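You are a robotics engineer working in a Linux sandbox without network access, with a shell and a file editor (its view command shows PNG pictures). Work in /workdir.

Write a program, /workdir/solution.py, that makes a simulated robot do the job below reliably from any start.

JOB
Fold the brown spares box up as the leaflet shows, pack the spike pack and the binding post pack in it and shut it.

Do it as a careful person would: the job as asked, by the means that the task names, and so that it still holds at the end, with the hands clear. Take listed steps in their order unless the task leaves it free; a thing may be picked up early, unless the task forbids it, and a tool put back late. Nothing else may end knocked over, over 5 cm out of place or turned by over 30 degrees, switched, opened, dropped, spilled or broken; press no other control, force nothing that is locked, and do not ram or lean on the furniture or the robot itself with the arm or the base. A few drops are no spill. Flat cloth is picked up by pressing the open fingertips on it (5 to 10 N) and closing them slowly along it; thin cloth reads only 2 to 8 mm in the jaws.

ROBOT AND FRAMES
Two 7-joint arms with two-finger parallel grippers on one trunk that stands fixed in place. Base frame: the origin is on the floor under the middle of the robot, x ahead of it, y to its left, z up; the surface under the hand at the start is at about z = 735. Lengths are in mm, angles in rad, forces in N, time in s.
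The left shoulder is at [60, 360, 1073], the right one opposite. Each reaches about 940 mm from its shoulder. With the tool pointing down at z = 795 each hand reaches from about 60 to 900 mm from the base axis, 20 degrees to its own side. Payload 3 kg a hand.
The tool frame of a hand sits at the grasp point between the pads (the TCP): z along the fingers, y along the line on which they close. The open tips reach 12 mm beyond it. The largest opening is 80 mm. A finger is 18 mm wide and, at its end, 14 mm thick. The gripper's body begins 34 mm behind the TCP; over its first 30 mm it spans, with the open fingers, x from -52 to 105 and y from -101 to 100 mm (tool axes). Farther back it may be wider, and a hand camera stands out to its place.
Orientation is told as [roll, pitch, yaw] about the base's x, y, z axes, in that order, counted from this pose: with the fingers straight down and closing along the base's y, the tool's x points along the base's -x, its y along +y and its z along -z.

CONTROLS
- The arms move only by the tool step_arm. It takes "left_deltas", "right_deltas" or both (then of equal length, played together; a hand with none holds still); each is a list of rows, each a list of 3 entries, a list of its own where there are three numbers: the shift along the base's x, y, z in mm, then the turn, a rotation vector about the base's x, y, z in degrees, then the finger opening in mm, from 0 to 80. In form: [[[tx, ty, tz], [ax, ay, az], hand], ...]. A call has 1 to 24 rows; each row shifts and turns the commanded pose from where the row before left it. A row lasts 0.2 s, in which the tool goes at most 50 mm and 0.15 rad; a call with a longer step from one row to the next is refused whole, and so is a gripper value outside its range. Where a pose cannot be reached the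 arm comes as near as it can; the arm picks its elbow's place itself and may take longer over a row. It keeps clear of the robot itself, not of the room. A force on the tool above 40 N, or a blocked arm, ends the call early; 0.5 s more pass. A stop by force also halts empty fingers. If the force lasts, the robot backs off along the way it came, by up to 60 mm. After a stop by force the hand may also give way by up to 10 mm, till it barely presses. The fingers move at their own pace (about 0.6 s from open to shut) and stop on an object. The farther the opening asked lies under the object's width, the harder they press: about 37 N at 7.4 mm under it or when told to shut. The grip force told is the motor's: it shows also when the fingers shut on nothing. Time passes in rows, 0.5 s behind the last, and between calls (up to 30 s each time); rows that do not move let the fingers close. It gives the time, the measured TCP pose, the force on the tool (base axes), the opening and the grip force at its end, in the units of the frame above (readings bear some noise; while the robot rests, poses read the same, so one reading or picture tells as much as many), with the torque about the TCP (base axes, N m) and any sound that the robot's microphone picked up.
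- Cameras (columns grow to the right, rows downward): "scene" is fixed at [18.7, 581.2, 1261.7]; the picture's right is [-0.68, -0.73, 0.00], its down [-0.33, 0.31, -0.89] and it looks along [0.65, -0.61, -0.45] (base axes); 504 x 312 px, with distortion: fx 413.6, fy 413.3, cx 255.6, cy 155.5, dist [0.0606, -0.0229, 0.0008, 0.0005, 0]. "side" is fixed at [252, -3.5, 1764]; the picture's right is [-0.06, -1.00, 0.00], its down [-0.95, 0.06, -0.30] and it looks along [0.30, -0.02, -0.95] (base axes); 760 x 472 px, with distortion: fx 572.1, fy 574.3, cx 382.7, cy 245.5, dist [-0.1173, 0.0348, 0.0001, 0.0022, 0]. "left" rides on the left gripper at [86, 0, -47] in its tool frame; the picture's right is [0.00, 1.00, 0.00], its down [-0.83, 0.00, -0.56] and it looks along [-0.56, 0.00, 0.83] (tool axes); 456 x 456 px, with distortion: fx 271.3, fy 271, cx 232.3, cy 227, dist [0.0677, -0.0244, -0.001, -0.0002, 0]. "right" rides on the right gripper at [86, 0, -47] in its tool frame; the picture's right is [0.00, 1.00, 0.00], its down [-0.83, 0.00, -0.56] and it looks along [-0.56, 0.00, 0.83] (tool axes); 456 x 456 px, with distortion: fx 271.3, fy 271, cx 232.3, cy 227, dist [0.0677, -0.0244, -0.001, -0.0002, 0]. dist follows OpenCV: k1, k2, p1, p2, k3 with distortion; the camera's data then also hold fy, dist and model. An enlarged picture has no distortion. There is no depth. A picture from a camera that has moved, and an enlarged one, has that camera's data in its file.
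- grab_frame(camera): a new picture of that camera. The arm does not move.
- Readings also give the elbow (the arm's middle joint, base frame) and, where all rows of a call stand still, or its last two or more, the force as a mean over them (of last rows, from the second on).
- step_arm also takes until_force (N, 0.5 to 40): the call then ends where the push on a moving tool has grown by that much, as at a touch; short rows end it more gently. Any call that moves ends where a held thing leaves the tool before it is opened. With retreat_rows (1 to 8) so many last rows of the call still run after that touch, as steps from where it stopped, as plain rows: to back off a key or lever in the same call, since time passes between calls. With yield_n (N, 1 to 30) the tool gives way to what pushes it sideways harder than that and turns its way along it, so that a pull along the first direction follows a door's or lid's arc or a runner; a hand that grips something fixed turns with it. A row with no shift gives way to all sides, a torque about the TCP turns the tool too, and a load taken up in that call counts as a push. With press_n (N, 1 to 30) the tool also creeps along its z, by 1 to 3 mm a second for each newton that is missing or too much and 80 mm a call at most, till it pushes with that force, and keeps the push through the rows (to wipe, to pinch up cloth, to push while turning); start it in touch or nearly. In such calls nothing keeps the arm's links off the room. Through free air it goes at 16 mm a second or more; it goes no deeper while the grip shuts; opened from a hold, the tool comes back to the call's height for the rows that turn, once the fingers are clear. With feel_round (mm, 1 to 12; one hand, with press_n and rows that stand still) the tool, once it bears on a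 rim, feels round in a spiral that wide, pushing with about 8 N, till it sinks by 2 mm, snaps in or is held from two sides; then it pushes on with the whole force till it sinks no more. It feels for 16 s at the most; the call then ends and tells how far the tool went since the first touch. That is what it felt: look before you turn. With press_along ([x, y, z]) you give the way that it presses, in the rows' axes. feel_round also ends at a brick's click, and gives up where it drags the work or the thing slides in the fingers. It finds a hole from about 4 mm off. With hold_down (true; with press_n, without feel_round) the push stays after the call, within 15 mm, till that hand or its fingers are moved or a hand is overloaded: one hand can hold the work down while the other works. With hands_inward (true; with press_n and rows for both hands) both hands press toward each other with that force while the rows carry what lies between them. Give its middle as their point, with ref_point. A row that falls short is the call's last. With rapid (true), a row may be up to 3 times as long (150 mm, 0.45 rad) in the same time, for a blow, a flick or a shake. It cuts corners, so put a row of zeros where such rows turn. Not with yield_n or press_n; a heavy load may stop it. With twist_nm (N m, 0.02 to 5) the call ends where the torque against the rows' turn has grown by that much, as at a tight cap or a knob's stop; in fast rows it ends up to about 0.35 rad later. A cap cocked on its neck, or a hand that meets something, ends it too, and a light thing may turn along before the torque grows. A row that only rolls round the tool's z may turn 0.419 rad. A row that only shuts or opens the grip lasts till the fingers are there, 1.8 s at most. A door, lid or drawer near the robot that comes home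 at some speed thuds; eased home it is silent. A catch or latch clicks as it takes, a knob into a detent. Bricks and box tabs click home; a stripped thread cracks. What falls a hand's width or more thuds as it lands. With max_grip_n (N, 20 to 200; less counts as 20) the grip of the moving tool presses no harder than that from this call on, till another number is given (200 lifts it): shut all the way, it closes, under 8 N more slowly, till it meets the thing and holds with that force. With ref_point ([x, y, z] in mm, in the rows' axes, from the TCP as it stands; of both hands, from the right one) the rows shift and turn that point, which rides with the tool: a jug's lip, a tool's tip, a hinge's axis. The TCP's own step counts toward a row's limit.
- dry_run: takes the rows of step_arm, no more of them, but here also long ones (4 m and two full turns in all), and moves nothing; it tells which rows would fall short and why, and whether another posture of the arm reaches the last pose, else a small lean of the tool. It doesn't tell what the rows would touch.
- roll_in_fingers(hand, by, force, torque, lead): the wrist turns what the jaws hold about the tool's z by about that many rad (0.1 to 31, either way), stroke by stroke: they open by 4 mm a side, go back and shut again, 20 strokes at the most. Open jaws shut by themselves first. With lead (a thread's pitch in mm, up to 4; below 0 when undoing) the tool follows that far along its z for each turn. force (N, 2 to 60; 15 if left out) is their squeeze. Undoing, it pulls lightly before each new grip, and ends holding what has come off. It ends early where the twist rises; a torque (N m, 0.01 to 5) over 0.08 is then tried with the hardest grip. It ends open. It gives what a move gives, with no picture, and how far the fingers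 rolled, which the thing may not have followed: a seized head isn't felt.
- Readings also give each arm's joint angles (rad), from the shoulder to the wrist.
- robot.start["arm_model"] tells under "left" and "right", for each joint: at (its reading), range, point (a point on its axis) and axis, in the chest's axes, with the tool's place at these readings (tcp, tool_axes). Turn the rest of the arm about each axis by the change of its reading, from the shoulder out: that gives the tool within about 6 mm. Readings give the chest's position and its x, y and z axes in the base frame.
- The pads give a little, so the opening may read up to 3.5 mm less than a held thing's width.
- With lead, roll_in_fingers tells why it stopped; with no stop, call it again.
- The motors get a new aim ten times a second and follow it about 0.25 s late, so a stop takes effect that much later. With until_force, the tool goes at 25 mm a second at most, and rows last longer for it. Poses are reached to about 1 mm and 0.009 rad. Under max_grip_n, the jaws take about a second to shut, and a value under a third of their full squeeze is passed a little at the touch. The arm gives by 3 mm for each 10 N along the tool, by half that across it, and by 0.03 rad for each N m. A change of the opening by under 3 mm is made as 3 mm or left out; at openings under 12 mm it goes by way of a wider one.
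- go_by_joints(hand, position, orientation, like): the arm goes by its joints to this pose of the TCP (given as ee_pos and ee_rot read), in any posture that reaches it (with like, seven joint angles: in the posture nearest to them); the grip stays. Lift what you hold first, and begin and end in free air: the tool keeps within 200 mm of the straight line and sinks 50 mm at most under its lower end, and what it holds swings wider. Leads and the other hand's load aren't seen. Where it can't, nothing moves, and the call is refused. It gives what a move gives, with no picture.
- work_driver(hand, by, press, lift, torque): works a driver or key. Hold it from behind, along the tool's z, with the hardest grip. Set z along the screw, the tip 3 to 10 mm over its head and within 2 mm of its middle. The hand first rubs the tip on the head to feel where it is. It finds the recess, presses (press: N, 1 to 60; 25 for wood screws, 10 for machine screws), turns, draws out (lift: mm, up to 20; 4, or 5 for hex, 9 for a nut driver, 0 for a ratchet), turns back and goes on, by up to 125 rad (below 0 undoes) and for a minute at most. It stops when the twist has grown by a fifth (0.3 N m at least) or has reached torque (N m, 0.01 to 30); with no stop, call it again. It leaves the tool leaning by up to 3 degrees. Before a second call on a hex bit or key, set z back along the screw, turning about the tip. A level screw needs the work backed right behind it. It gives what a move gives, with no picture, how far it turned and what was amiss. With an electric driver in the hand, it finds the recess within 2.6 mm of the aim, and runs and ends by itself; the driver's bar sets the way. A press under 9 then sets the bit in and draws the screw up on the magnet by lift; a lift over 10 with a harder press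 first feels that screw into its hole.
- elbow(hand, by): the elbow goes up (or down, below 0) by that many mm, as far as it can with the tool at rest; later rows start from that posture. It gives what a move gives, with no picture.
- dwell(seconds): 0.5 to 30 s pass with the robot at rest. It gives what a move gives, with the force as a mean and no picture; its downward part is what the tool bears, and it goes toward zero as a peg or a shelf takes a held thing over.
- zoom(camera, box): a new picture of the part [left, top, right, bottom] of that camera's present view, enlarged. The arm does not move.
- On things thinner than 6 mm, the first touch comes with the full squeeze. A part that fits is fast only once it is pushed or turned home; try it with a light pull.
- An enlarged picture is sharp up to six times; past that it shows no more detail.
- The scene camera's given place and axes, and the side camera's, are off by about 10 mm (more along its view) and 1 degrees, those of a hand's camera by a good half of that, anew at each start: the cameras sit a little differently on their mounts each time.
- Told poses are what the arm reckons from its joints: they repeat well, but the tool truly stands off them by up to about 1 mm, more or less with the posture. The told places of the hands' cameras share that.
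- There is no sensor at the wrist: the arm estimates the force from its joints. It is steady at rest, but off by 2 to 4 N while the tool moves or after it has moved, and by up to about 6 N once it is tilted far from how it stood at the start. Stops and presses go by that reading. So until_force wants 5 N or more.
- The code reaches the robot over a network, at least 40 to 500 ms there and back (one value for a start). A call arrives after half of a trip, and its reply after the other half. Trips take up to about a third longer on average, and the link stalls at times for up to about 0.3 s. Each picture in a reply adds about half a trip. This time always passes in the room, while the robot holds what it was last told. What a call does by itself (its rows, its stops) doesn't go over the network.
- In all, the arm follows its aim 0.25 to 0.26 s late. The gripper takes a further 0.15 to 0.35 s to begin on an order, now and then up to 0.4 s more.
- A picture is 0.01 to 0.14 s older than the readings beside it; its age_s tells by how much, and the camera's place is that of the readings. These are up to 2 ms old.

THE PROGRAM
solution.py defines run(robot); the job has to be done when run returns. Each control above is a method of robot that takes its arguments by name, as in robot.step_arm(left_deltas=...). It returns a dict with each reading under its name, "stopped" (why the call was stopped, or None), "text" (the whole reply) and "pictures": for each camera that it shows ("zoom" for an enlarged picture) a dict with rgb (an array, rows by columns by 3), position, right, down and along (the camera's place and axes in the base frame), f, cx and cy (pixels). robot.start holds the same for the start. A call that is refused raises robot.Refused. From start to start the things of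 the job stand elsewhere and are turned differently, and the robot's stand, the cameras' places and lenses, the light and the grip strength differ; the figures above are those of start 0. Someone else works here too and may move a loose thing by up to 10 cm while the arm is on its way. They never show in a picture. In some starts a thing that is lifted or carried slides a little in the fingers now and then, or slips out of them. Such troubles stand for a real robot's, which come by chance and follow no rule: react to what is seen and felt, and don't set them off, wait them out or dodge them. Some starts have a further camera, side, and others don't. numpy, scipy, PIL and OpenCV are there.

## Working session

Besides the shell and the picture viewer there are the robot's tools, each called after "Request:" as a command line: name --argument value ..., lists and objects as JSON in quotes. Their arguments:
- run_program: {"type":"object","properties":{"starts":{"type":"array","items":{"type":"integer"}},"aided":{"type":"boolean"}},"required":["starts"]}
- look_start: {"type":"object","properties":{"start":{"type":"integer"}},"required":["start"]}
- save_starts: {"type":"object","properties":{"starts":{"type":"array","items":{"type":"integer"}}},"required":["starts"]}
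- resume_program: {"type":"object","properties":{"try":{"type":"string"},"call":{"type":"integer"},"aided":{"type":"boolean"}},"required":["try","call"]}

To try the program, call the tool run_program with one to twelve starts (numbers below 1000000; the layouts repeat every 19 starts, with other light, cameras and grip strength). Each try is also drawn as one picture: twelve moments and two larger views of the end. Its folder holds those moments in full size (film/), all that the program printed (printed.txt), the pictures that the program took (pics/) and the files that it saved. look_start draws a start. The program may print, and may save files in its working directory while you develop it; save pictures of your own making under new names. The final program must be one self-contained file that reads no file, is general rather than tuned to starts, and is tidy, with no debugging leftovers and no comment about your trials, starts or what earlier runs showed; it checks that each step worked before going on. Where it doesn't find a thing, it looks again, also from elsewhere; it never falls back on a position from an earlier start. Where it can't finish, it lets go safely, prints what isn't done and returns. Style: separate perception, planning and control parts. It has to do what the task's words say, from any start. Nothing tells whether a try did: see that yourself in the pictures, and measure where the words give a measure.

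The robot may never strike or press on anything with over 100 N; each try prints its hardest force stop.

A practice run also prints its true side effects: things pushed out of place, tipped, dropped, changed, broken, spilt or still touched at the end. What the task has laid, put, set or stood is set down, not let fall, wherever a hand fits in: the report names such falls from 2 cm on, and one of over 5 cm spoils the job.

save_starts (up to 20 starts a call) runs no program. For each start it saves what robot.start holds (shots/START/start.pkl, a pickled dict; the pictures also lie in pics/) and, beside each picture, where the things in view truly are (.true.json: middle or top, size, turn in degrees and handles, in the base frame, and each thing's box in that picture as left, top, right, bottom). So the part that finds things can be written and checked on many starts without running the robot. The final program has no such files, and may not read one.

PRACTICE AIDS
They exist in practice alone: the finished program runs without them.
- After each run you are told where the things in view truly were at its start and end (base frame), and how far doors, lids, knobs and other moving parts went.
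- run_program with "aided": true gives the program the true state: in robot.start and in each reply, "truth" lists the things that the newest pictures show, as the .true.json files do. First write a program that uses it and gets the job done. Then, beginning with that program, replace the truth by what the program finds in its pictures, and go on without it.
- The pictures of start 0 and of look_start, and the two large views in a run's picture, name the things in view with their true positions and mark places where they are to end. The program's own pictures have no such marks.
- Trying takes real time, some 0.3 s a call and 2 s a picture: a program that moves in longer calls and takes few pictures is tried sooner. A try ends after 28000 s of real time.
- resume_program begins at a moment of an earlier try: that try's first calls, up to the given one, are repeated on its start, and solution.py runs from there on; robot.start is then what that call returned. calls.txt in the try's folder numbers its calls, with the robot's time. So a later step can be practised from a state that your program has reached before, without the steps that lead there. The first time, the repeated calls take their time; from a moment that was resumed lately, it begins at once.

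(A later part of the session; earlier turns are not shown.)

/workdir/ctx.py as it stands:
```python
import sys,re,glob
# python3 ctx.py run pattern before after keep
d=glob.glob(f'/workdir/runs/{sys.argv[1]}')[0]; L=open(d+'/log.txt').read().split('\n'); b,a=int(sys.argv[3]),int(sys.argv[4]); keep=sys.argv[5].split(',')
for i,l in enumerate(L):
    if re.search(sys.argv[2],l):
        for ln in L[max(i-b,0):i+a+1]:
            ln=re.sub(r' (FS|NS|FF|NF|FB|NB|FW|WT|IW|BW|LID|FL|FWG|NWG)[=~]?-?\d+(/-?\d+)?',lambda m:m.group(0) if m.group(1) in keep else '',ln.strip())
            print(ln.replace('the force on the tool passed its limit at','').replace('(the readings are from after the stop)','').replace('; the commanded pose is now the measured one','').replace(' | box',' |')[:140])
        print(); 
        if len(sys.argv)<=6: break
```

```bash
cd /workdir; rm -rf src_091; cp -r src src_091; grep -n "LOOK" runs/091_start412/log.txt | tail -22 | cut -c1-170; python3 ctx.py 091_start413 "PRINT laying" 8 6 X; for s in 411 413 422 427; do python3 ctx.py 091_start$s "PRINT folding the flap" 7 0 BW,LID,FL; done
```

```text
73:  [71] LOOK r at 581 -16 -0.2 err -1.0 0.3 -0.1 q 0.94 FS91/91 FF-23/-23 FB-21/-23
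82:  [80] LOOK r at 582 -17 0.1 err -0.7 -0.1 -0.2 q 0.96 FS91/91 NS13/12 FF-23/-23 FB-21/-23
93:  [91] LOOK r at 586 -16 0.6 err -0.1 0.1 -0.3 q 0.90 0.90 FS91/91 NS95/94 FF-23/-23 NF-36/-36 FB-21/-23 NB-34/-36
97:  [93] LOOK r at 585 -15 0.6 err -0.6 1.0 -0.3 q 0.86 FS91/91 NS95/94 FF-22/-23 NF-36/-36 FB-22/-23 NB-34/-36
108:  [104] LOOK r at 585 -16 0.5 err -0.4 -0.0 -0.3 q 0.91 0.91 FS88/88 NS95/94 FF-23/-23 NF-35/-35 FB86/89 NB-35/-36
110:  [106] LOOK r at 585 -15 0.7 err -0.1 1.0 -0.1 q 0.89 FS88/88 NS96/94 FF-23/-23 NF-36/-35 FB86/89 NB-35/-36
121:  [117] LOOK r at 585 -15 0.6 err -0.4 0.5 -0.2 q 0.94 0.94 FS88/88 NS88/88 FF-23/-23 NF-35/-35 FB86/89 NB86/88
123:  [119] LOOK r at 585 -15 0.5 err -0.7 0.6 -0.3 q 0.85 FS88/88 NS88/88 FF-22/-23 NF-35/-35 FB85/89 NB86/88
131:  [127] LOOK l at 586 -15 0.5 err 0.1 0.7 -0.4 q 0.87 FS89/88 NS88/88 FF-22/-23 NF-35/-35 FB85/89 NB86/88
142:  [138] LOOK l at 586 -15 0.6 err -0.3 0.2 -0.2 q 0.69 0.69 FS87/87 NS88/88 FF86/86 NF-35/-35 FB85/89 NB86/88
144:  [140] LOOK l at 586 -16 0.7 err 0.1 -0.4 -0.2 q 0.96 FS87/87 NS88/88 FF86/86 NF-35/-35 FB85/89 NB86/88
155:  [151] LOOK l at 586 -15 0.6 err -0.2 0.2 -0.3 q 0.65 0.65 FS87/87 NS87/87 FF86/86 NF-40/87 FB85/89 NB86/88
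157:  [153] LOOK l at 586 -16 0.7 err -0.0 -0.4 -0.3 q 0.79 FS87/87 NS88/87 FF86/86 NF-40/87 FB85/89 NB86/88
168:  [164] LOOK l at 586 -15 0.6 err -0.1 0.3 -0.3 q 0.65 0.65 FS87/87 NS86/86 FF85/86 NF-40/87 FB85/89 NB86/88
170:  [166] LOOK l at 586 -16 0.6 err -0.2 -0.2 -0.3 q 0.75 FS87/87 NS87/86 FF85/86 NF-40/87 FB85/89 NB86/88
181:  [177] LOOK l at 586 -15 0.6 err -0.1 0.1 -0.3 q 0.65 0.65 FS87/87 NS85/85 FF85/86 NF-40/87 FB85/89 NB86/88
183:  [179] LOOK l at 586 -16 0.7 err -0.4 -0.4 -0.3 q 0.70 FS87/87 NS85/85 FF85/86 NF-40/87 FB85/89 NB86/88
194:  [190] LOOK l at 586 -15 0.7 err -0.4 0.1 -0.3 q 0.65 0.65 FS87/87 NS85/85 FF85/86 NF-40/87 FB85/89 NB86/88
196:  [192] LOOK l at 586 -16 0.7 err -0.6 -0.4 -0.3 q 0.73 FS87/87 NS86/85 FF85/86 NF-40/87 FB85/89 NB86/88
207:  [203] LOOK l at 586 -16 0.7 err -0.2 -0.1 -0.3 q 0.66 0.66 FS87/87 NS85/86 FF84/86 NF-40/87 FB85/89 NB86/88
209:  [205] LOOK l at 586 -16 0.7 err -0.4 -0.5 -0.3 q 0.75 FS87/87 NS86/86 FF84/86 NF-40/87 FB85/89 NB86/88
220:  [216] LOOK l at 586 -15 0.6 err -0.4 0.1 -0.3 q 0.64 0.65 FS87/87 NS86/86 FF84/86 NF-40/87 FB85/89 NB86/88
==== 1 lay the blank square call 12
[13] 15s L(-33,326,110.8) F-1,-2,2 w74 g0 |  | 582 -217 5.2
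pack 14 bindi [519. 106. -39.] miss 1.0 ([519.0, 104.0, 746.0], -39.0)
[15] 16s L(-34,328,55.0) F0,-0,2 w74 g0 |  | 582 -217 5.2
pack 16 bindi [523. 109. -39.] miss 0.6 ([547.0, 131.0, 746.0], -39.0)
[17] 17s L(-29,330,35.3) F0,1,1 w74 g0 |  | 582 -217 5.2
[18] 19s L(-29,331,21.3) F-1,0,1 w74 g0 |  | 582 -217 5.2
!! stopped in row 5 (left hand): the force on the tool changed by as much as was asked; the commanded pose now lies on the row's line, as fa
PRINT laying out: stopped in row 5 (left hand): the force on the tool changed by as much as was asked; the commanded pose now lies on the ro
[19] 20s L(-29,330,109.8) F-2,0,2 w74 g0 |  | 582 -217 5.2
[20] 21s L(-29,330,109.5) F-1,-0,2 w74 g0 |  | 582 -217 5.2
[21] 22s L(-29,330,110.5) F-1,0,2 w74 g0 |  | 582 -217 5.2
[22] 24s L(0,142,169.3) F2,-1,-0 w80 g0 R(0,-223,190.2) F0,-0,-0 w80 g0 |  | 582 -217 5.2
[24] LOOK lr at 582 -216 5.2 err 0.1 1.4 -0.0 q 0.95
pack 24 spike [629.  85. -56.] miss 5.4 ([630.0, 85.0, 746.0], -44.0)

[319] 684s R(1,-314,1.6) F-1,-10,15 w57 g0 | BW=88 | 573 -82 0.3 z87 hz-0.5
[320] 686s R(2,-317,1.7) F-1,-10,14 w53 g9 | BW=89 | 573 -79 0.4 z87 hz-0.5
[321] 690s R(2,-312,15.1) F1,-9,7 w49 g0 | BW=89 FL=7 | 573 -79 0.4 z87 hz-0.5
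[322] 692s R(2,-325,21.7) F-0,-0,-3 w50 g0 | BW=89 FL=7 | 573 -79 0.4 z87 hz-0.5
[323] 693s R(2,-325,21.9) F-0,-0,-3 w71 g0 | BW=89 FL=7 | 573 -79 0.4 z87 hz-0.5
[324] 694s R(-0,-325,25.9) F-1,-1,-2 w60 g0 | BW=89 FL=7 | 574 -79 0.3 z87 hz-0.5
!! stopped in row 2 (left hand):  40 N 
PRINT folding the flap: stopped in row 2 (left hand):  40 N 

[344] 644s R(-1,-319,100.9) F0,-1,1 w57 g0 | BW=88 | 586 -72 0.7 z87 hz-0.5
[345] LOOK r at 585 -71 0.8 err -0.7 0.7 0.1 q 0.93 BW90/88 FL1/-0 TILT90
[346] 646s R(0,-320,9.0) F-0,-0,1 w57 g0 | BW=88 | 586 -72 0.7 z87 hz-0.5
[347] 648s R(-0,-314,2.1) F1,-3,3 w58 g0 | BW=88 | 586 -72 0.7 z87 hz-0.5
[348] 649s R(0,-314,1.8) F0,-12,19 w58 g0 | BW=88 | 587 -71 0.6 z87 hz-0.5
[349] 651s R(-0,-318,1.8) F2,-2,1 w51 g0 | BW=90 | 587 -67 0.6 z87 hz-0.5
!! stopped in row 2 (left hand):  40 N 
PRINT folding the flap: stopped in row 2 (left hand):  40 N 

[264] 559s R(1,-323,22.0) F2,1,-0 w51 g0 | BW=88 FL=12 | 508 -137 0.3 z87 hz-0.5
[265] 561s R(2,-324,22.3) F1,0,-1 w71 g0 | BW=88 FL=12 | 508 -137 0.3 z87 hz-0.5
[266] 563s R(1,-322,71.5) F1,0,-1 w57 g0 | BW=88 FL=12 | 508 -137 0.3 z87 hz-0.5
[267] LOOK r at 507 -137 0.6 err -1.8 0.2 0.4 q 0.89 BW90/88 FL11/12 TILT90
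[268] 564s R(-0,-326,17.0) F2,1,2 w50 g0 | BW=88 FL=12 | 508 -137 0.3 z87 hz-0.5
[269] 567s R(0,-315,18.1) F1,-0,-0 w50 g1 | BW=90 LID=3 FL=16 | 508 -131 0.3 z87 hz-0.5
!! stopped in row 13 (left hand):  40 N 
PRINT folding the flap: stopped in row 13 (left hand):  40 N 

[252] 615s R(3,-322,21.6) F-1,1,0 w52 g0 | BW=89 FL=13 | 539 -111 0.1 z87 hz-0.5
[253] 617s R(2,-322,21.8) F-0,1,0 w72 g0 | BW=89 FL=13 | 538 -110 0.3 z87 hz-0.5
[254] 619s R(3,-322,70.1) F0,-1,-2 w58 g0 | BW=89 FL=13 | 538 -110 0.3 z87 hz-0.5
[255] LOOK r at 537 -109 0.8 err -1.5 1.2 0.6 q 0.95 BW90/89 FL12/13 TILT90
[256] 621s R(1,-324,17.3) F0,-1,1 w50 g0 | BW=89 FL=13 | 538 -110 0.3 z87 hz-0.5
[257] 624s R(1,-316,7.8) F-1,-1,0 w50 g0 | BW=90 FL=17 | 538 -107 0.3 z87 hz-0.5
!! stopped in row 10 (left hand):  40 N 
PRINT folding the flap: stopped in row 10 (left hand):  40 N 
```

```bash
cd /workdir && cat off.py; grep -A14 "ASIDE" runs/091_start416/log.txt | sed -E 's/ (FS|NS|FF|NF|FB|NB|FW|WT|IW|FWG|NWG|FL)[=~]?-?[0-9]+(\/-?[0-9]+)?//g' | cut -c1-140 | head -70
```

```text
# offline access to a run's views
import pickle,glob,json,numpy as np,cv2
from PIL import Image
import core
from core import *
def load(run):
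    d=glob.glob(f'/workdir/runs/{run}')[0]; return d,{m['n']:m for m in pickle.load(open(d+'/meta.pkl','rb'))}
def picfile(d,M,n):
    k=sorted(M).index(n); fs=sorted(f for f in glob.glob(d+'/pics/*_left.png')+glob.glob(d+'/pics/*_right.png') if not f.split('/')[-1].startswith('000'))
    fs.sort(key=lambda f:int(f.split('/')[-1].split('_')[0])); fs=fs[len(fs)-len(M):]
    return fs[k]
def getview(d,M,n):
    m=M[n]; f=picfile(d,M,n); pic=json.load(open(f[:-3]+'json')); pic['rgb']=np.array(Image.open(f).convert('RGB'))
    c=Camera(); last=[x for x in M.values() if x['hand']==m['hand']][-1]; c.mount=last['mount']; c.cast=m['cast']; c.card_tone=m.get('card_tone',.56)
    v=View(c,pic,list(m['solids'])); v.raw=pic['rgb']; return v
def save(ims,cols,f='/workdir/v/m.png'):
    while len(ims)%cols: ims.append(ims[0]*0)
    Image.fromarray(np.vstack([np.hstack(ims[i:i+cols]) for i in range(0,len(ims),cols)])).save(f)
  ASIDE spike pack [ 541. -196.   -0.]
    [348] 822s L(146,320,89.9) F2,-0,0 w70 g0 | BW~37 | box 540 -107 0.0
    [349] 824s L(25,82,109.7) F0,-0,0 w46 g0 | BW=37 | box 540 -107 0.0
  [350] LOOK l at 540 -105 -0.0 err -0.1 1.8 -0.0 q 1.00 BW36/37 LID-1/-1
    [351] 826s L(24,85,62.9) F-1,1,1 w46 g0 | BW=37 | box 540 -107 0.0
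    [352] 828s L(24,85,32.2) F1,-0,1 w46 g0 | BW=37 | box 540 -107 0.0
    [353] 831s L(23,85,31.5) F0,-1,1 w16 g0 | BW=37 | box 540 -107 0.0
    [354] 833s L(23,84,31.8) F1,0,1 w9 g21 | BW=37 | box 540 -106 0.0
    [355] 835s L(24,83,31.3) F-2,1,20 w10 g22 | BW=37 | box 540 -106 0.1
    [356] 840s L(23,83,31.0) F0,7,18 w10 g22 | BW=37 | box 544 -195 0.2
    [357] 841s R(-5,-371,270.7) F1,2,-1 w72 g0 | BW=37 | box 544 -195 0.2
  [358] LOOK r at 544 -190 0.2 err 0.4 4.6 -0.0 q 0.94 BW34/37 LID2/-1
    [359] 845s L(24,84,30.4) F-0,1,0 w34 g0 | BW=37 | box 544 -196 -0.0
    [360] 846s L(23,84,89.0) F1,0,2 w34 g0 | BW=37 | box 544 -196 -0.0
    [361] 847s L(23,84,110.1) F2,0,0 w34 g0 | BW=37 | box 544 -196 -0.0
--
  ASIDE binding post pack None
    [395] 907s L(-15,240,35.4) F0,2,1 w74 g0 | BW~37 | box 541 -110 0.2
    [396] 909s L(-15,239,6.0) F0,-0,0 w74 g0 | BW~37 | box 541 -110 0.2
    [397] 912s L(-15,239,6.1) F-0,1,1 w48 g20 | BW~37 | box 541 -110 0.2
    [398] 914s L(-15,239,76.2) F0,0,1 w48 g20 | BW~37 | box 541 -110 0.2
    [399] 918s L(-32,12,77.0) F0,0,0 w48 g20 | BW=37 | box 541 -111 0.2
    [400] 919s L(-31,13,26.8) F-1,-0,-0 w48 g20 | BW=37 | box 541 -111 0.2
    [401] 922s L(-30,12,9.4) F-1,-0,1 w48 g21 | BW=37 | box 541 -111 0.2
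    !! stopped in row 5 (left hand): the force on the tool changed by as much as was asked; the commanded pose now lies on the row's line, a
    [402] 923s L(-30,12,9.4) F-1,-0,0 w58 g0 | BW=37 | box 541 -111 0.2
    [403] 925s L(-32,14,105.4) F2,1,1 w58 g0 | BW=37 | box 541 -111 0.2
    [404] 926s L(-32,13,110.0) F-0,1,1 w58 g0 | BW=37 | box 541 -111 0.2
    [405] 928s L(0,33,149.9) F-2,-1,0 w80 g0 | BW=37 | box 541 -111 0.2
  [406] LOOK l at 541 -110 0.2 err -0.1 1.1 -0.1 q 0.94 BW37/37 LID0/-1
    pack 406 spike [578. -86. -89.] miss 2.0 ([577.0, -85.0, 749.0], -89.0)
```

```bash
cd /workdir; ls; ls src; wc -l src/*.py; cat build.py; cat off.py
```

```text
__pycache__
build.py
core.py
core_old.py
ctx.py
e.py
ed.py
el.py
fb.py
fb2.py
final_089.py
fp.py
fw.py
ik.py
jp.py
kin.py
lay.py
lg.py
lib.py
lib_aided.py
mk.sh
mont.py
off.py
pics
runs
s7.py
sh.py
shots
sm.py
solution.py
src
src_077
src_080_oldorder
src_081
src_083
src_087
src_088
src_091
start0
surv.py
tones.py
tp.py
v
wg.py
a_model.py
b_see.py
c_plan.py
d_ctl.py
e_job.py
z_dev.py
zz_extra.py
  206 src/a_model.py
  307 src/b_see.py
  486 src/c_plan.py
  204 src/d_ctl.py
  667 src/e_job.py
  101 src/z_dev.py
   22 src/zz_extra.py
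 1993 total
"""python3 build.py final | dev [last] | resume RUN STEP [last]"""
import sys,pickle,zlib,base64,glob
parts=['a_model','b_see','c_plan','d_ctl','e_job']
s=''.join(open(f'/workdir/src/{p}.py').read().rstrip('\n')+'\n\n\n' for p in parts).rstrip('\n')+'\n'
open('/workdir/core.py','w').write(s)
mode=sys.argv[1]
if mode!='final':
    res=None; a=sys.argv[2:]
    if mode=='resume':
        d=glob.glob(f'/workdir/runs/{a[0]}*')[0]; i,n,st=pickle.load(open(f'{d}/state{a[1]}.pkl','rb')); a=a[2:]
        res=(i,n,base64.b64encode(zlib.compress(pickle.dumps(st))).decode()); print('try',d.split('/')[-1],'call',n)
    s+=open('/workdir/src/z_dev.py').read()+f'\nLAST={int(a[0]) if a else 99}\nRESUME={res!r}\n'
    import os
    if os.path.exists('/workdir/src/zz_extra.py'): s+=open('/workdir/src/zz_extra.py').read()
open('/workdir/solution.py','w').write(s); compile(s,'solution.py','exec')
# offline access to a run's views
import pickle,glob,json,numpy as np,cv2
from PIL import Image
import core
from core import *
def load(run):
    d=glob.glob(f'/workdir/runs/{run}')[0]; return d,{m['n']:m for m in pickle.load(open(d+'/meta.pkl','rb'))}
def picfile(d,M,n):
    k=sorted(M).index(n); fs=sorted(f for f in glob.glob(d+'/pics/*_left.png')+glob.glob(d+'/pics/*_right.png') if not f.split('/')[-1].startswith('000'))
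    fs.sort(key=lambda f:int(f.split('/')[-1].split('_')[0])); fs=fs[len(fs)-len(M):]
    return fs[k]
def getview(d,M,n):
    m=M[n]; f=picfile(d,M,n); pic=json.load(open(f[:-3]+'json')); pic['rgb']=np.array(Image.open(f).convert('RGB'))
    c=Camera(); last=[x for x in M.values() if x['hand']==m['hand']][-1]; c.mount=last['mount']; c.cast=m['cast']; c.card_tone=m.get('card_tone',.56)
    v=View(c,pic,list(m['solids'])); v.raw=pic['rgb']; return v
def save(ims,cols,f='/workdir/v/m.png'):
    while len(ims)%cols: ims.append(ims[0]*0)
    Image.fromarray(np.vstack([np.hstack(ims[i:i+cols]) for i in range(0,len(ims),cols)])).save(f)
```

```bash
cd /workdir; cat src/e_job.py
```

```text
# ======================================================================== the job

GOOD_FIT = 0.5
TRIES = 6
FOLDING_TRIES = 12
FRONT = ('front wall', 'wall top', 'inner wall')
BACK = ('floor', 'back wall', 'lid')


def angles(name, low, high, step=4.0):
    return [{name: angle} for angle in np.arange(low, high + 0.1, step)]


class Job:
    """The steps of the job. Each looks before it acts, checks what came of it and tries again if need be."""

    def __init__(self, robot):
        self.arms = Arms(robot)
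        self.cameras = {hand: Camera() for hand in HANDS}
        self.box = BoxEstimate()
        self.bench = None
        self.packs = {}
        self.holding = {}
        self.front_states = FRONT_UNROLLED

    def steps(self):
        return [('find the blank', self.survey),
                ('lay the blank square', self.lay_out),
                ('fold the sides up', self.fold_sides),
                ('fold the ears in', self.fold_ears),
                ('roll the front wall over and lock its tabs', self.lock_front),
                ('fold the back wall up', self.fold_back),
                ('fold the flap and the wings', self.fold_lid_rims),
                ('set the tray on its floor', self.level_tray),
                ('pack the two packs', self.pack_all),
                ('shut the lid', self.shut)]

    def attempt(self, what, *actions):
        """Whether these actions went through. After trouble both hands let go; cramped arms take a new posture."""
        try:
            for action in actions:
                action()
        except Trouble as trouble:
            print(f'{what}: {trouble}')
            self.back_off()
            if isinstance(trouble, Cramped):
                for hand in HANDS:
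                    with suppress(Trouble):
                        self.arms.park(hand)
            return False
        return True

    def repeat(self, what, is_done, action, check, tries=TRIES):
        """Act and check till it is done. After trouble the check alone says how things stand."""
        for _ in range(tries):
            if is_done():
                return
            if not (self.attempt(what, action, check) or any(self.attempt(what, check) for _ in range(3))):
                raise Trouble(f'{what}: the result could not be made out')
        if not is_done():
            raise Trouble(f'{what}: no success in {tries} tries')

    # ---------------------------------------------------------------- looking

    def view(self, hand):
        return View(self.cameras[hand], self.arms.picture(hand), list(self.arms.solids(hand)))

    def look(self, hands, *choices):
        """Update the box from the cameras of these hands, as they stand; each choice lists angles to pick from."""
        views = [self.view(hand) for hand in hands]
        place, folds = self.box.place, dict(self.box.folds)
        for anywhere in (False, True):
            if anywhere:
                self.box.search(views, place.yaw + np.arange(-40, 41, 4))
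                self.box.fit(views, (24, 14, 7))
            for _ in range(2 if choices else 1):
                for options in choices:
                    self.box.choose(views, options)
                fit = self.box.fit(views)
            if fit >= GOOD_FIT:
                return views
            self.box.place, self.box.folds = place, dict(folds)
        raise Trouble('the box is not where and how it was expected')

    def look_from(self, poses, *choices):
        """Look from these poses over the box; if it is not made out, look again from higher up."""
        for hand in poses:
            self.arms.rise(hand, 110)
        self.arms.fly(self.box.place, poses)
        try:
            views = self.look(list(poses), *choices)
        except Trouble:
            self.back_off()
            for hand in HANDS:
                self.arms.rise(hand, 270)
            self.arms.fly(self.box.place, HIGH_LOOKOUT)
            views = self.look(HANDS, *choices)
        self.note_packs(views)

    def overlook(self, *choices):
        """Look from above with each hand that is free."""
        poses = {**LOOKOUT, 'right': BEHIND_LID} if self.lid_angle() > 10 else LOOKOUT
        self.look_from({hand: poses[hand] for hand in HANDS if hand not in self.holding}, *choices)

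    def approach(self, hand, pose):
        """Hover at a pose in the box's frame and look again, till the box is found where it was expected."""
        self.let_go(hand)
        self.arms.rise(hand, 90)
        for _ in range(TRIES):
            place = self.box.place
            self.do(hand, [flight(pose)])
            if self.arms.is_twisted(hand):
                self.arms.park(hand)
                self.do(hand, [flight(pose)])
            self.arms.lift_elbow(hand)
            self.look([hand])
            if math.dist(place[:2], self.box.place[:2]) < 12 and abs(place.yaw - self.box.place.yaw) < 5:
                return
        raise Trouble('the box does not stay in its place')

    # ---------------------------------------------------------------- holding

    def do(self, hand, strokes):
        self.arms.follow(hand, self.box.place, strokes)

    def take_turns(self, turns):
        for hand, strokes in turns:
            self.do(hand, strokes)

    def hold(self, hold):
        """Press the card on the bench with the open fingertips."""
        if self.holding.get(hold.hand) == hold:
            return
        self.approach(hold.hand, hold_pose(hold, 100))
        self.check_place()
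        self.press(hold)

    def press(self, hold):
        self.do(hold.hand, [flight(hold_pose(hold, 8), step=25)])
        self.holding[hold.hand] = hold
        self.arms.bear_down(hold.hand, self.box.place, hold_pose(hold, 0), hold.force)

    def grip_side(self):
        if self.holding.get('right') == 'side':
            return
        self.approach('right', side_grip_pose(-95, 110, 44))
        self.check_place()
        self.holding['right'] = 'side'
        self.do('right', plan_side_grip())
        if not 1.0 < self.arms.opening('right') < 9:
            raise Trouble('the side is not in the fingers')

    def grip_front(self):
        if self.holding.get('left') == 'front wall':
            return
        self.approach('left', wall_pinch(110, grip=44))
        self.holding['left'] = 'front wall'
        self.do('left', plan_front_grip())
        self.check_wall_grip('left')

    def grip_tray(self):
        """The right hand takes the front wall, however far the tray is tipped."""
        self.let_go('right')
        if self.is_standing():
            self.arms.rise('right', 150)
            if self.arms.is_twisted('right'):
                self.arms.park('right')
            self.do('right', [flight(tray_pose(90, 260, 44))])
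        else:
            self.let_go('left')
            for hand in HANDS:
                self.arms.park(hand)
            self.do('right', [flight(tray_pose(self.box.folds['floor'], 260, 44))])
            self.approach('right', tray_pose(self.box.folds['floor'], 120, 44))
        self.holding['right'] = 'tray'
        self.do('right', plan_tray_grip(self.box.folds['floor']))
        self.check_wall_grip('right')

    def check_wall_grip(self, hand):
        if not 5 < self.arms.opening(hand) < 13:
            raise Trouble('the front wall is not in the fingers')

    def hold_wall_top(self):
        self.approach('left', wall_top_pose(130, 0))
        self.check_place(2 * ROOM_TO_DRIFT)
        self.holding['left'] = 'wall top'
        self.do('left', plan_wall_top_hold())

    def let_go(self, *hands):
        for hand in hands:
            held = self.holding.pop(hand, None)
            if held in PACK_SIZE and self.arms.opening(hand) > 15:
                self.arms.lower(hand, 6)
            if held == 'flap':
                self.arms.shift(hand, 40 * self.box.place.axes[:, 1], 6)
            if held is not None or self.arms.aim[hand].grip < 30:
                self.arms.open_up(hand)
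                if held in ('tray', STANDING_HOLD):
                    self.arms.withdraw(hand, 80)
                self.arms.rise(hand, 90)

    def back_off(self):
        """Both hands let go and rise, a free one first; the left one makes room."""
        for hand in sorted(HANDS, key=self.holding.__contains__):
            for _ in range(2):
                with suppress(Trouble):
                    self.let_go(hand)
                    self.arms.rise(hand, 110)
                    if hand == 'left':
                        self.arms.make_room()
        if self.lid_angle() > 10:
            with suppress(Trouble):
                self.go_behind_lid()

    def go_behind_lid(self):
        self.arms.rise('right', 270)
        self.arms.fly(self.box.place, {'right': BEHIND_LID})

    # ---------------------------------------------------------------- finding and laying out

    def survey(self):
        for points in SURVEY_POINTS:
            self.cameras = {hand: Camera() for hand in HANDS}
            self.arms.fly(BASE, {hand: tool(point, DOWN, 80) for hand, point in zip(HANDS, points)})
            views = [self.view(hand) for hand in HANDS]
            self.box.search(views, range(-90, 91, 4))
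            if self.box.fit(views, (24, 14, 7, 4)) < 0.15:
                continue
            for poses in CALIBRATION_POSES:
                self.arms.fly(self.box.place, dict(zip(HANDS, poses)))
                views += [self.view(hand) for hand in HANDS]
            for camera in self.cameras.values():
                camera.learn_colours([view for view in views if view.camera is camera], self.box.solids())
            if self.box.fit(views, cameras=list(self.cameras.values())) > 0.72:
                self.bench = Bench(views, self.box.solids())
                self.note_packs(views)
                return
        raise Trouble('the blank was not found')

    def is_locked(self):
        return self.box.folds['front wall'] > 80

    def work_place(self):
        return work_place(self.box.place, self.bench.edge, LID_REACHES if self.is_locked() else TRAY_REACHES)

    def is_in_place(self, slack=6.0):
        place, goal = self.box.place, self.work_place()
        return abs(place.x - goal.x) < slack and abs(place.y - goal.y) < 2 * slack and abs(place.yaw) < slack / 2

    def check_place(self, slack=ROOM_TO_DRIFT):
        if not self.is_in_place(slack):
            raise Trouble('the box has left its place')

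    def pack_to_move(self):
        """A pack, if any, that lies where room is needed or where the hand cannot stand upright, and a place for it."""
        for name in PACK_SIZE:
            if name not in self.packs:
                self.search_pack(name)
        goal = self.work_place()
        needed = room_needed(self.box.place, goal, work_place(goal, self.bench.edge, LID_REACHES))
        for name, place in sorted(self.packs.items(), key=lambda item: -item[1].y):
            if room_left(pack_rim(name, place), needed) < 6 or stretch('left', place) > REACH:
                others = [self.packs[other] for other in PACK_SIZE if other != name]
                spot = parking_place(name, place, needed, self.bench, others, goal.x + 130)
                if math.dist(spot[:2], place[:2]) > 8 or abs(wrap(spot.yaw - place.yaw, 180)) > 15:
                    return name, spot
        return None

    def lay_out(self, slack=6.0):
        """Move the packs out of the way, and slide the blank square to where both hands reach all of it."""
        for _ in range(2 * TRIES):
            try:
                if errand := self.pack_to_move():
                    name, spot = errand
                    self.put(name, self.pick(name, self.close_in(name)), spot, 38.0)
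                elif self.is_in_place(slack):
                    return
                else:
                    self.slide(self.work_place())
            except Trouble as trouble:
                print(f'laying out: {trouble}')
                self.back_off()
            self.attempt('laying out', self.overlook)
        self.check_place()

    def slide(self, goal):
        """Drag the blank under the fingertips of both hands; it lags behind them by about a quarter."""
        self.back_off()
        before = self.box.place
        self.look_from(slide_poses(110))
        place = self.box.place
        if math.dist(before[:2], place[:2]) > 12:
            return

        def pressed(frames):
            return {hand: [self.arms.pushing(hand, frame.carry(pose), -8 * UP) for frame in frames]
                    for hand, pose in slide_poses(CARD).items()}

        self.arms.fly(place, slide_poses(30))
        self.arms.fly(place, slide_poses(10))
        self.arms.move(pressed([place]), 3)
        places = [place.toward(goal, share) for share in np.linspace(0, 1.25, 7)[1:]]
        self.arms.move(pressed(places), 2.2, 2)
        self.box.place = goal
        self.arms.fly(places[-1], slide_poses(60))

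    def draw_tray(self, goal):
        """Draw the tray over the bench by its front wall."""
        self.grip_front()
        place, aim = self.box.place, self.arms.aim['left']
        held = Pose(place.from_base(aim.position), place.axes.T @ aim.axes)
        self.arms.move({'left': [goal.carry(held), Pose(), Pose()]}, 6, 1)
        self.box.place = goal
        self.overlook()

    def centre_tray(self, slack):
        for _ in range(TRIES):
            if self.is_in_place(slack):
                return
            self.draw_tray(self.work_place())

    # ---------------------------------------------------------------- the packs

    def floor_at(self, place):
        inside = gap_to((SIDE_X, BACK_Y, FRONT_Y), self.box.place.from_base(place.origin)[None]) < 0
        return CARD if inside else 0.0

    def see_pack(self, view, name):
        found = find_pack(view, name)
        if found and self.floor_at(found.place):
            found = find_pack(view, name, CARD)
        if found and found.place.x > self.bench.edge and stretch('left', found.place) < REACH + 200:
            return found
        return None

    def note_packs(self, views):
        """A pack that is seen from afar near its known place keeps that place."""
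        for name in PACK_SIZE:
            found = [item for view in views if (item := self.see_pack(view, name))]
            if found:
                place = min(found, key=lambda item: item.miss).place
                if name not in self.packs or math.dist(place[:2], self.packs[name][:2]) > 15:
                    self.packs[name] = facing_robot(place)

    def search_pack(self, name):
        self.let_go('left')
        self.arms.rise('left', 200)
        for x, y in SEARCH_POINTS:
            self.arms.fly(BASE, {'left': tool((x, y, 260), DOWN, 80)})
            self.note_packs([self.view('left')])
            if name in self.packs:
                return
        raise Trouble(f'the {name} was not found')

    def close_in(self, name):
        """Bring the left hand down over a pack, looking anew at each height."""
        self.let_go('left')
        heights = [110, 55]
        for _ in range(2 * TRIES):
            if name not in self.packs:
                self.search_pack(name)
            place = self.packs[name]
            self.arms.rise('left', heights[0])
            height = max(heights[0], 75) if self.floor_at(place) else heights[0]
            self.arms.fly(BASE, {'left': pack_pose(place, height, pack_opening(name))})
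            found = self.see_pack(self.view('left'), name)
            if found is None:
                del self.packs[name]
            else:
                self.packs[name] = found.place._replace(yaw=place.yaw + wrap(found.place.yaw - place.yaw, 180))
            if found is None or math.dist(found.place[:2], place[:2]) > 12:
                heights = [110, 55]
            elif not (heights := heights[1:]):
                return self.packs[name]
        raise Trouble(f'the {name} was not seen from close by')

    def pick(self, name, place):
        """Take a pack across its width; tell the hand's pose in the pack's frame."""
        floor = self.floor_at(place)
        grasp = pack_pose(place, floor + grasp_height(place, pack_opening(name)))
        self.arms.follow('left', BASE, [flight(pack_pose(place, floor + 36), step=15), Stroke([grasp], 5, guard=14)])
        self.holding['left'] = name
        self.arms.follow('left', BASE, [gripping(0, rest=5)])
        self.check_grasp(name)
        return Pose(place.from_base(grasp.position) - floor * UP, place.axes.T @ grasp.axes)

    def check_grasp(self, name):
        if abs(self.arms.opening('left') - PACK_SIZE[name][1]) > 7:
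            raise Trouble(f'the {name} is not in the fingers')

    def put(self, name, grasp, spot, clearance):
        """Carry the held pack with its underside this high, and set it down."""
        def at(place, height):
            return place.carry(grasp._replace(position=grasp.position + height * UP))

        floor = self.floor_at(spot)
        for stroke in (flight(at(self.packs[name], clearance), step=15), flight(at(spot, clearance), step=25),
                       flight(at(spot, floor + 18), step=15)):
            self.arms.follow('left', BASE, [stroke])
            self.check_grasp(name)
        with suppress(Touch):
            self.arms.follow('left', BASE, [Stroke([at(spot, floor - 1)], 4, guard=9)])
        self.packs[name] = spot
        del self.holding['left']
        self.arms.follow('left', BASE, [gripping(PACK_SIZE[name][1] + 10, rest=3), flight(at(spot, 100), step=25)])

    def is_packed(self, name):
        return name in self.packs and leaves_room_for_lid(self.box.place.from_base(pack_rim(name, self.packs[name])))

    def stow(self, name):
        self.centre_tray(ROOM_TO_DRIFT)
        place = self.close_in(name)
        if not self.floor_at(place) and (aside := place_clear_of(name, place, self.box.place)):
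            self.draw_tray(aside)
            place = self.close_in(name)
        tray = self.box.place
        others = [tray.from_base(lying.origin) for other, lying in self.packs.items()
                  if other != name and self.floor_at(lying)]
        self.put(name, self.pick(name, place), Place(*tray.to_base(spot_in_box(others))[:2], tray.yaw - 90), 70.0)

    def look_into_box(self, name):
        self.packs.pop(name, None)
        self.look_from({'left': TRAY_LOOKOUT})
        if name not in self.packs:
            self.search_pack(name)

    def pack_all(self):
        for name in PACK_SIZE:
            self.repeat(f'packing the {name}', partial(self.is_packed, name), partial(self.stow, name),
                        partial(self.look_into_box, name))

    # ---------------------------------------------------------------- the tray

    def is_folded(self, name, least):
        return self.box.folds[name] > least

    def bend_and_fold(self, name, crease, top):
        """Start a panel till it is steep enough to be swept up, then fold it over; a second time a little farther."""
        self.approach('right', crease.hover(100))
        for _ in range(3):
            if self.is_folded(name, crease.started):
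                break
            self.do('right', plan_first_bend(crease))
            self.box.expect(name, 0.35 * FIRST_BEND, 8)
            self.do('right', [flight(crease.hover())])
            self.look(['right'])
        if not self.is_folded(name, crease.started - 3):
            return
        if self.box.folds[name] > 0.45 * top:
            top *= 1.035
        self.do('right', plan_fold(crease, self.box.folds[name], top))
        self.box.expect(name, min(0.57 * top, 95), 5)

    def fold_side(self, sx):
        self.lay_out(ROOM_TO_DRIFT)
        self.hold(INNER_WALL_HOLD)
        self.bend_and_fold(side_name(sx), side_crease(sx), 168)

    def look_at_side(self, sx):
        name, ears = side_name(sx), [ear_name(sx, sy) for sy in (1, -1)]
        self.box.doubt.update(dict.fromkeys([name] + ears, 5))
        self.overlook([{name: a, **dict.fromkeys(ears, -20 if a > 80 else 0)} for a in range(0, 112, 4)],
                      *[angles(ear, -60, 10, 7) for ear in ears])

    def fold_sides(self):
        for sx in (1, -1):
            self.repeat(f'folding the {side_name(sx)}', partial(self.is_folded, side_name(sx), 85),
                        partial(self.fold_side, sx), partial(self.look_at_side, sx), FOLDING_TRIES)

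    def fold_ear(self, sx, sy):
        hand, hold = ('left', EARS_HOLD) if sy > 0 else ('right', INNER_WALL_HOLD)
        self.lay_out(ROOM_TO_DRIFT)
        self.hold(hold)
        self.approach(hand, ear_pose(hand, sx, sy, -18, 32, 64, 110))
        self.do(hand, plan_ear(hand, sx, sy))
        self.box.expect(ear_name(sx, sy), 86, 2)

    def fold_ears(self):
        for sy, sx in itertools.product((-1, 1), (1, -1)):
            name = ear_name(sx, sy)
            self.repeat(f'folding the {name}', partial(self.is_folded, name, 70), partial(self.fold_ear, sx, sy),
                        partial(self.overlook, [{name: angle} for angle in (86, -40, -20, 0, 20)]))
        self.box.trust(0.5)

    def expect_front(self, folds, doubt):
        for name, angle in zip(FRONT, folds):
            self.box.expect(name, angle, doubt)

    def inner_wall_bend(self):
        return self.box.folds['wall top'] + self.box.folds['inner wall']

    def roll_front(self):
        if not self.is_folded('front wall', 30):
            self.lay_out(ROOM_TO_DRIFT)
        self.grip_side()
        self.approach('left', tool((0, 170, 120), DOWN, 66))
        if not self.is_folded('front wall', 30) or self.inner_wall_bend() < 28:
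            if self.box.folds['front wall'] + self.inner_wall_bend() < 12:
                self.do('left', plan_first_bend(INNER_WALL_CREASE))
            self.do('left', plan_front_wall(self.is_folded('front wall', 30)))
            self.expect_front(FRONT_RAISED, 8)
            self.look(['left'], self.front_options())
        if self.is_folded('front wall', 30):
            self.holding['left'] = 'front wall'
            self.do('left', plan_take_over() if self.inner_wall_bend() > 85 else plan_roll_over())
            self.front_states = FRONT_ROLLED
            self.do('left', plan_fold_down())
            self.drive_tabs_home()

    def drive_tabs_home(self):
        self.do('left', [gripping(0, rest=4)])
        for _ in range(2 * TRIES):
            if self.arms.opening('left') < 12.5:
                break
            self.do('left', plan_tab_nudge(self.arms.opening('left')))
        else:
            raise Trouble('the inner wall did not close up to the front wall')
        self.do('left', plan_tab_push())
        self.arms.open_up('left')
        self.do('left', [flight(wall_pinch(75, grip=None), step=25), flight(seating_pose(WALL_HEIGHT + 8))])
        self.arms.bear_down('left', self.box.place, seating_pose(WALL_HEIGHT), 24)
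        self.let_go('left')
        self.expect_front(FRONT_LOCKED, 2)

    def front_options(self):
        return [dict(zip(FRONT, state)) for state in self.front_states]

    def look_at_front(self):
        """The left arm has had to wind itself round the right one; it gets its plain posture back."""
        self.arms.park('left')
        self.box.doubt.update({name: max(self.box.doubt[name], 2.0) for name in FRONT})
        self.overlook(self.front_options())

    def lock_front(self):
        self.repeat('locking the front wall', self.is_locked, self.roll_front, self.look_at_front, FOLDING_TRIES)
        self.expect_front(FRONT_LOCKED, 0)
        for sx in (1, -1):
            for name, angle in ((side_name(sx), 90), (ear_name(sx, 1), 90), (ear_name(sx, -1), 87)):
                self.box.expect(name, angle, 0)
        self.let_go('right')

    # ---------------------------------------------------------------- the lid

    def lid_angle(self):
        return self.box.folds['back wall'] + self.box.folds['lid']

    def expect_back(self, folds, doubts):
        for name, angle, doubt in zip(BACK, folds, doubts):
            self.box.expect(name, angle, doubt)

    def look_at_back(self, states):
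        self.let_go('left')
        self.go_behind_lid()
        self.box.doubt.update(dict.fromkeys(BACK, 5.0))
        self.look_from({'left': LID_LOOKOUT}, [dict(zip(BACK, state)) for state in states])
        if self.box.folds['floor'] < 7:
            self.box.expect('floor', 0, 0)

    def is_standing(self):
        return self.holding.get('left') == STANDING_HOLD

    def tip_tray(self, goal):
        """Turn the tray by its front wall, in the place where the lid is worked on."""
        self.box.place = self.work_place()
        self.do('right', plan_tipping(self.box.folds['floor'], goal))
        self.check_wall_grip('right')

    def stand_tray(self):
        """Fold the back wall up by tipping the tray onto it: the lid stays on the bench, which backs its creases."""
        self.grip_tray()
        self.tip_tray(90)
        self.expect_back((90, 90, 0), (1, 1, 0))
        self.do('left', [flight(hold_pose(STANDING_HOLD, 70))])
        self.press(STANDING_HOLD)
        self.let_go('right')

    def look_at_rim(self, name):
        """Look at a wing or the flap; if the tray has been let go, at how that has come to rest."""
        if self.is_standing():
            self.box.doubt[name] = 5
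            self.look_from({'right': FLAP_CREASE.hover(130) if name == 'flap' else WING_LOOKOUT}, angles(name, 0, 120))
        else:
            self.look_at_back(TRAY_STATES)

    def fold_back(self):
        self.repeat('folding the back wall up', self.is_standing, self.stand_tray, partial(self.look_at_rim, 'flap'))

    def is_rim_folded(self, name, least):
        return self.is_standing() and self.is_folded(name, least)

    def is_steady(self):
        """Whether the standing tray is still square, and well under the hand that holds it."""
        hand = self.arms.pose('left')
        tips = self.box.place.from_base(hand.position + TIP * hand.axes[:, 2])
        return abs(self.box.place.yaw) < 6 and tips[1] > BACK_Y - WALL_HEIGHT + 1

    def fold_rim(self, name, crease, top):
        if not self.is_standing():
            self.stand_tray()
        elif self.is_steady():
            self.bend_and_fold(name, crease, top)
        else:
            self.set_tray_down()

    def fold_lid_rims(self):
        """The flap is left to spring out, so that it will bear on the inner wall and keep the lid shut."""
        for name, crease, top, least in (('flap', FLAP_CREASE, 100, 50), (wing_name(-1), wing_crease(-1), 168, 86),
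                                         (wing_name(1), wing_crease(1), 168, 86)):
            self.repeat(f'folding the {name}', partial(self.is_rim_folded, name, least),
                        partial(self.fold_rim, name, crease, top), partial(self.look_at_rim, name), FOLDING_TRIES)
        self.box.trust(0.5)

    def set_tray_down(self):
        self.grip_tray()
        self.let_go('left')
        self.arms.park('left')
        self.tip_tray(0)
        self.expect_back((0, 37, 0), (0, 5, 5))
        self.let_go('right')

    def level_tray(self):
        self.repeat('setting the tray down', lambda: self.box.folds['floor'] == 0, self.set_tray_down,
                    partial(self.look_at_back, TRAY_STATES))

    def sweep_flap(self):
        """A flap that points too straight at the finger jams on it; it is then tried with the lid lower."""
        for tilt in (25, 22, 19):
            self.holding['left'] = 'flap'
            self.take_turns(plan_flap_sweep(tilt))
            if self.arms.force('left') @ self.box.place.axes[:, 1] < 14:
                return
            self.let_go('left')
        raise Trouble('the flap does not turn in')

    def close_lid(self):
        self.centre_tray(1.5 * ROOM_TO_DRIFT)
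        self.hold_wall_top()
        self.do('right', plan_lid_raise() + plan_lid_takeover())
        del self.holding['left']
        self.do('left', [flight(wall_top_pose(85)), flight(flap_push(150, 170, 15))])
        self.expect_back((0, 90, max(38, self.box.folds['lid'])), (0, 3, 3))
        self.look(['left'])
        self.do('right', plan_lid_lowering())
        self.expect_back((0, 89, 68), (0, 3, 3))
        self.look(['left'])
        self.sweep_flap()
        self.take_turns(plan_tucking())
        del self.holding['left']

    def shut(self):
        self.repeat('shutting the lid', lambda: self.lid_angle() > 176, self.close_lid,
                    partial(self.look_at_back, LID_STATES))


def run(robot):
    job = Job(robot)
    steps = job.steps()
    for number, (_, step) in enumerate(steps):
        try:
            step()
        except (Trouble, robot.Refused) as trouble:
            print(f'Stopped: {trouble}. Not done: ' + '; '.join(name for name, _ in steps[number:]))
            break
    else:
        print('The box is folded up, packed and shut.')
    with suppress(Trouble, robot.Refused):
        job.back_off()
```

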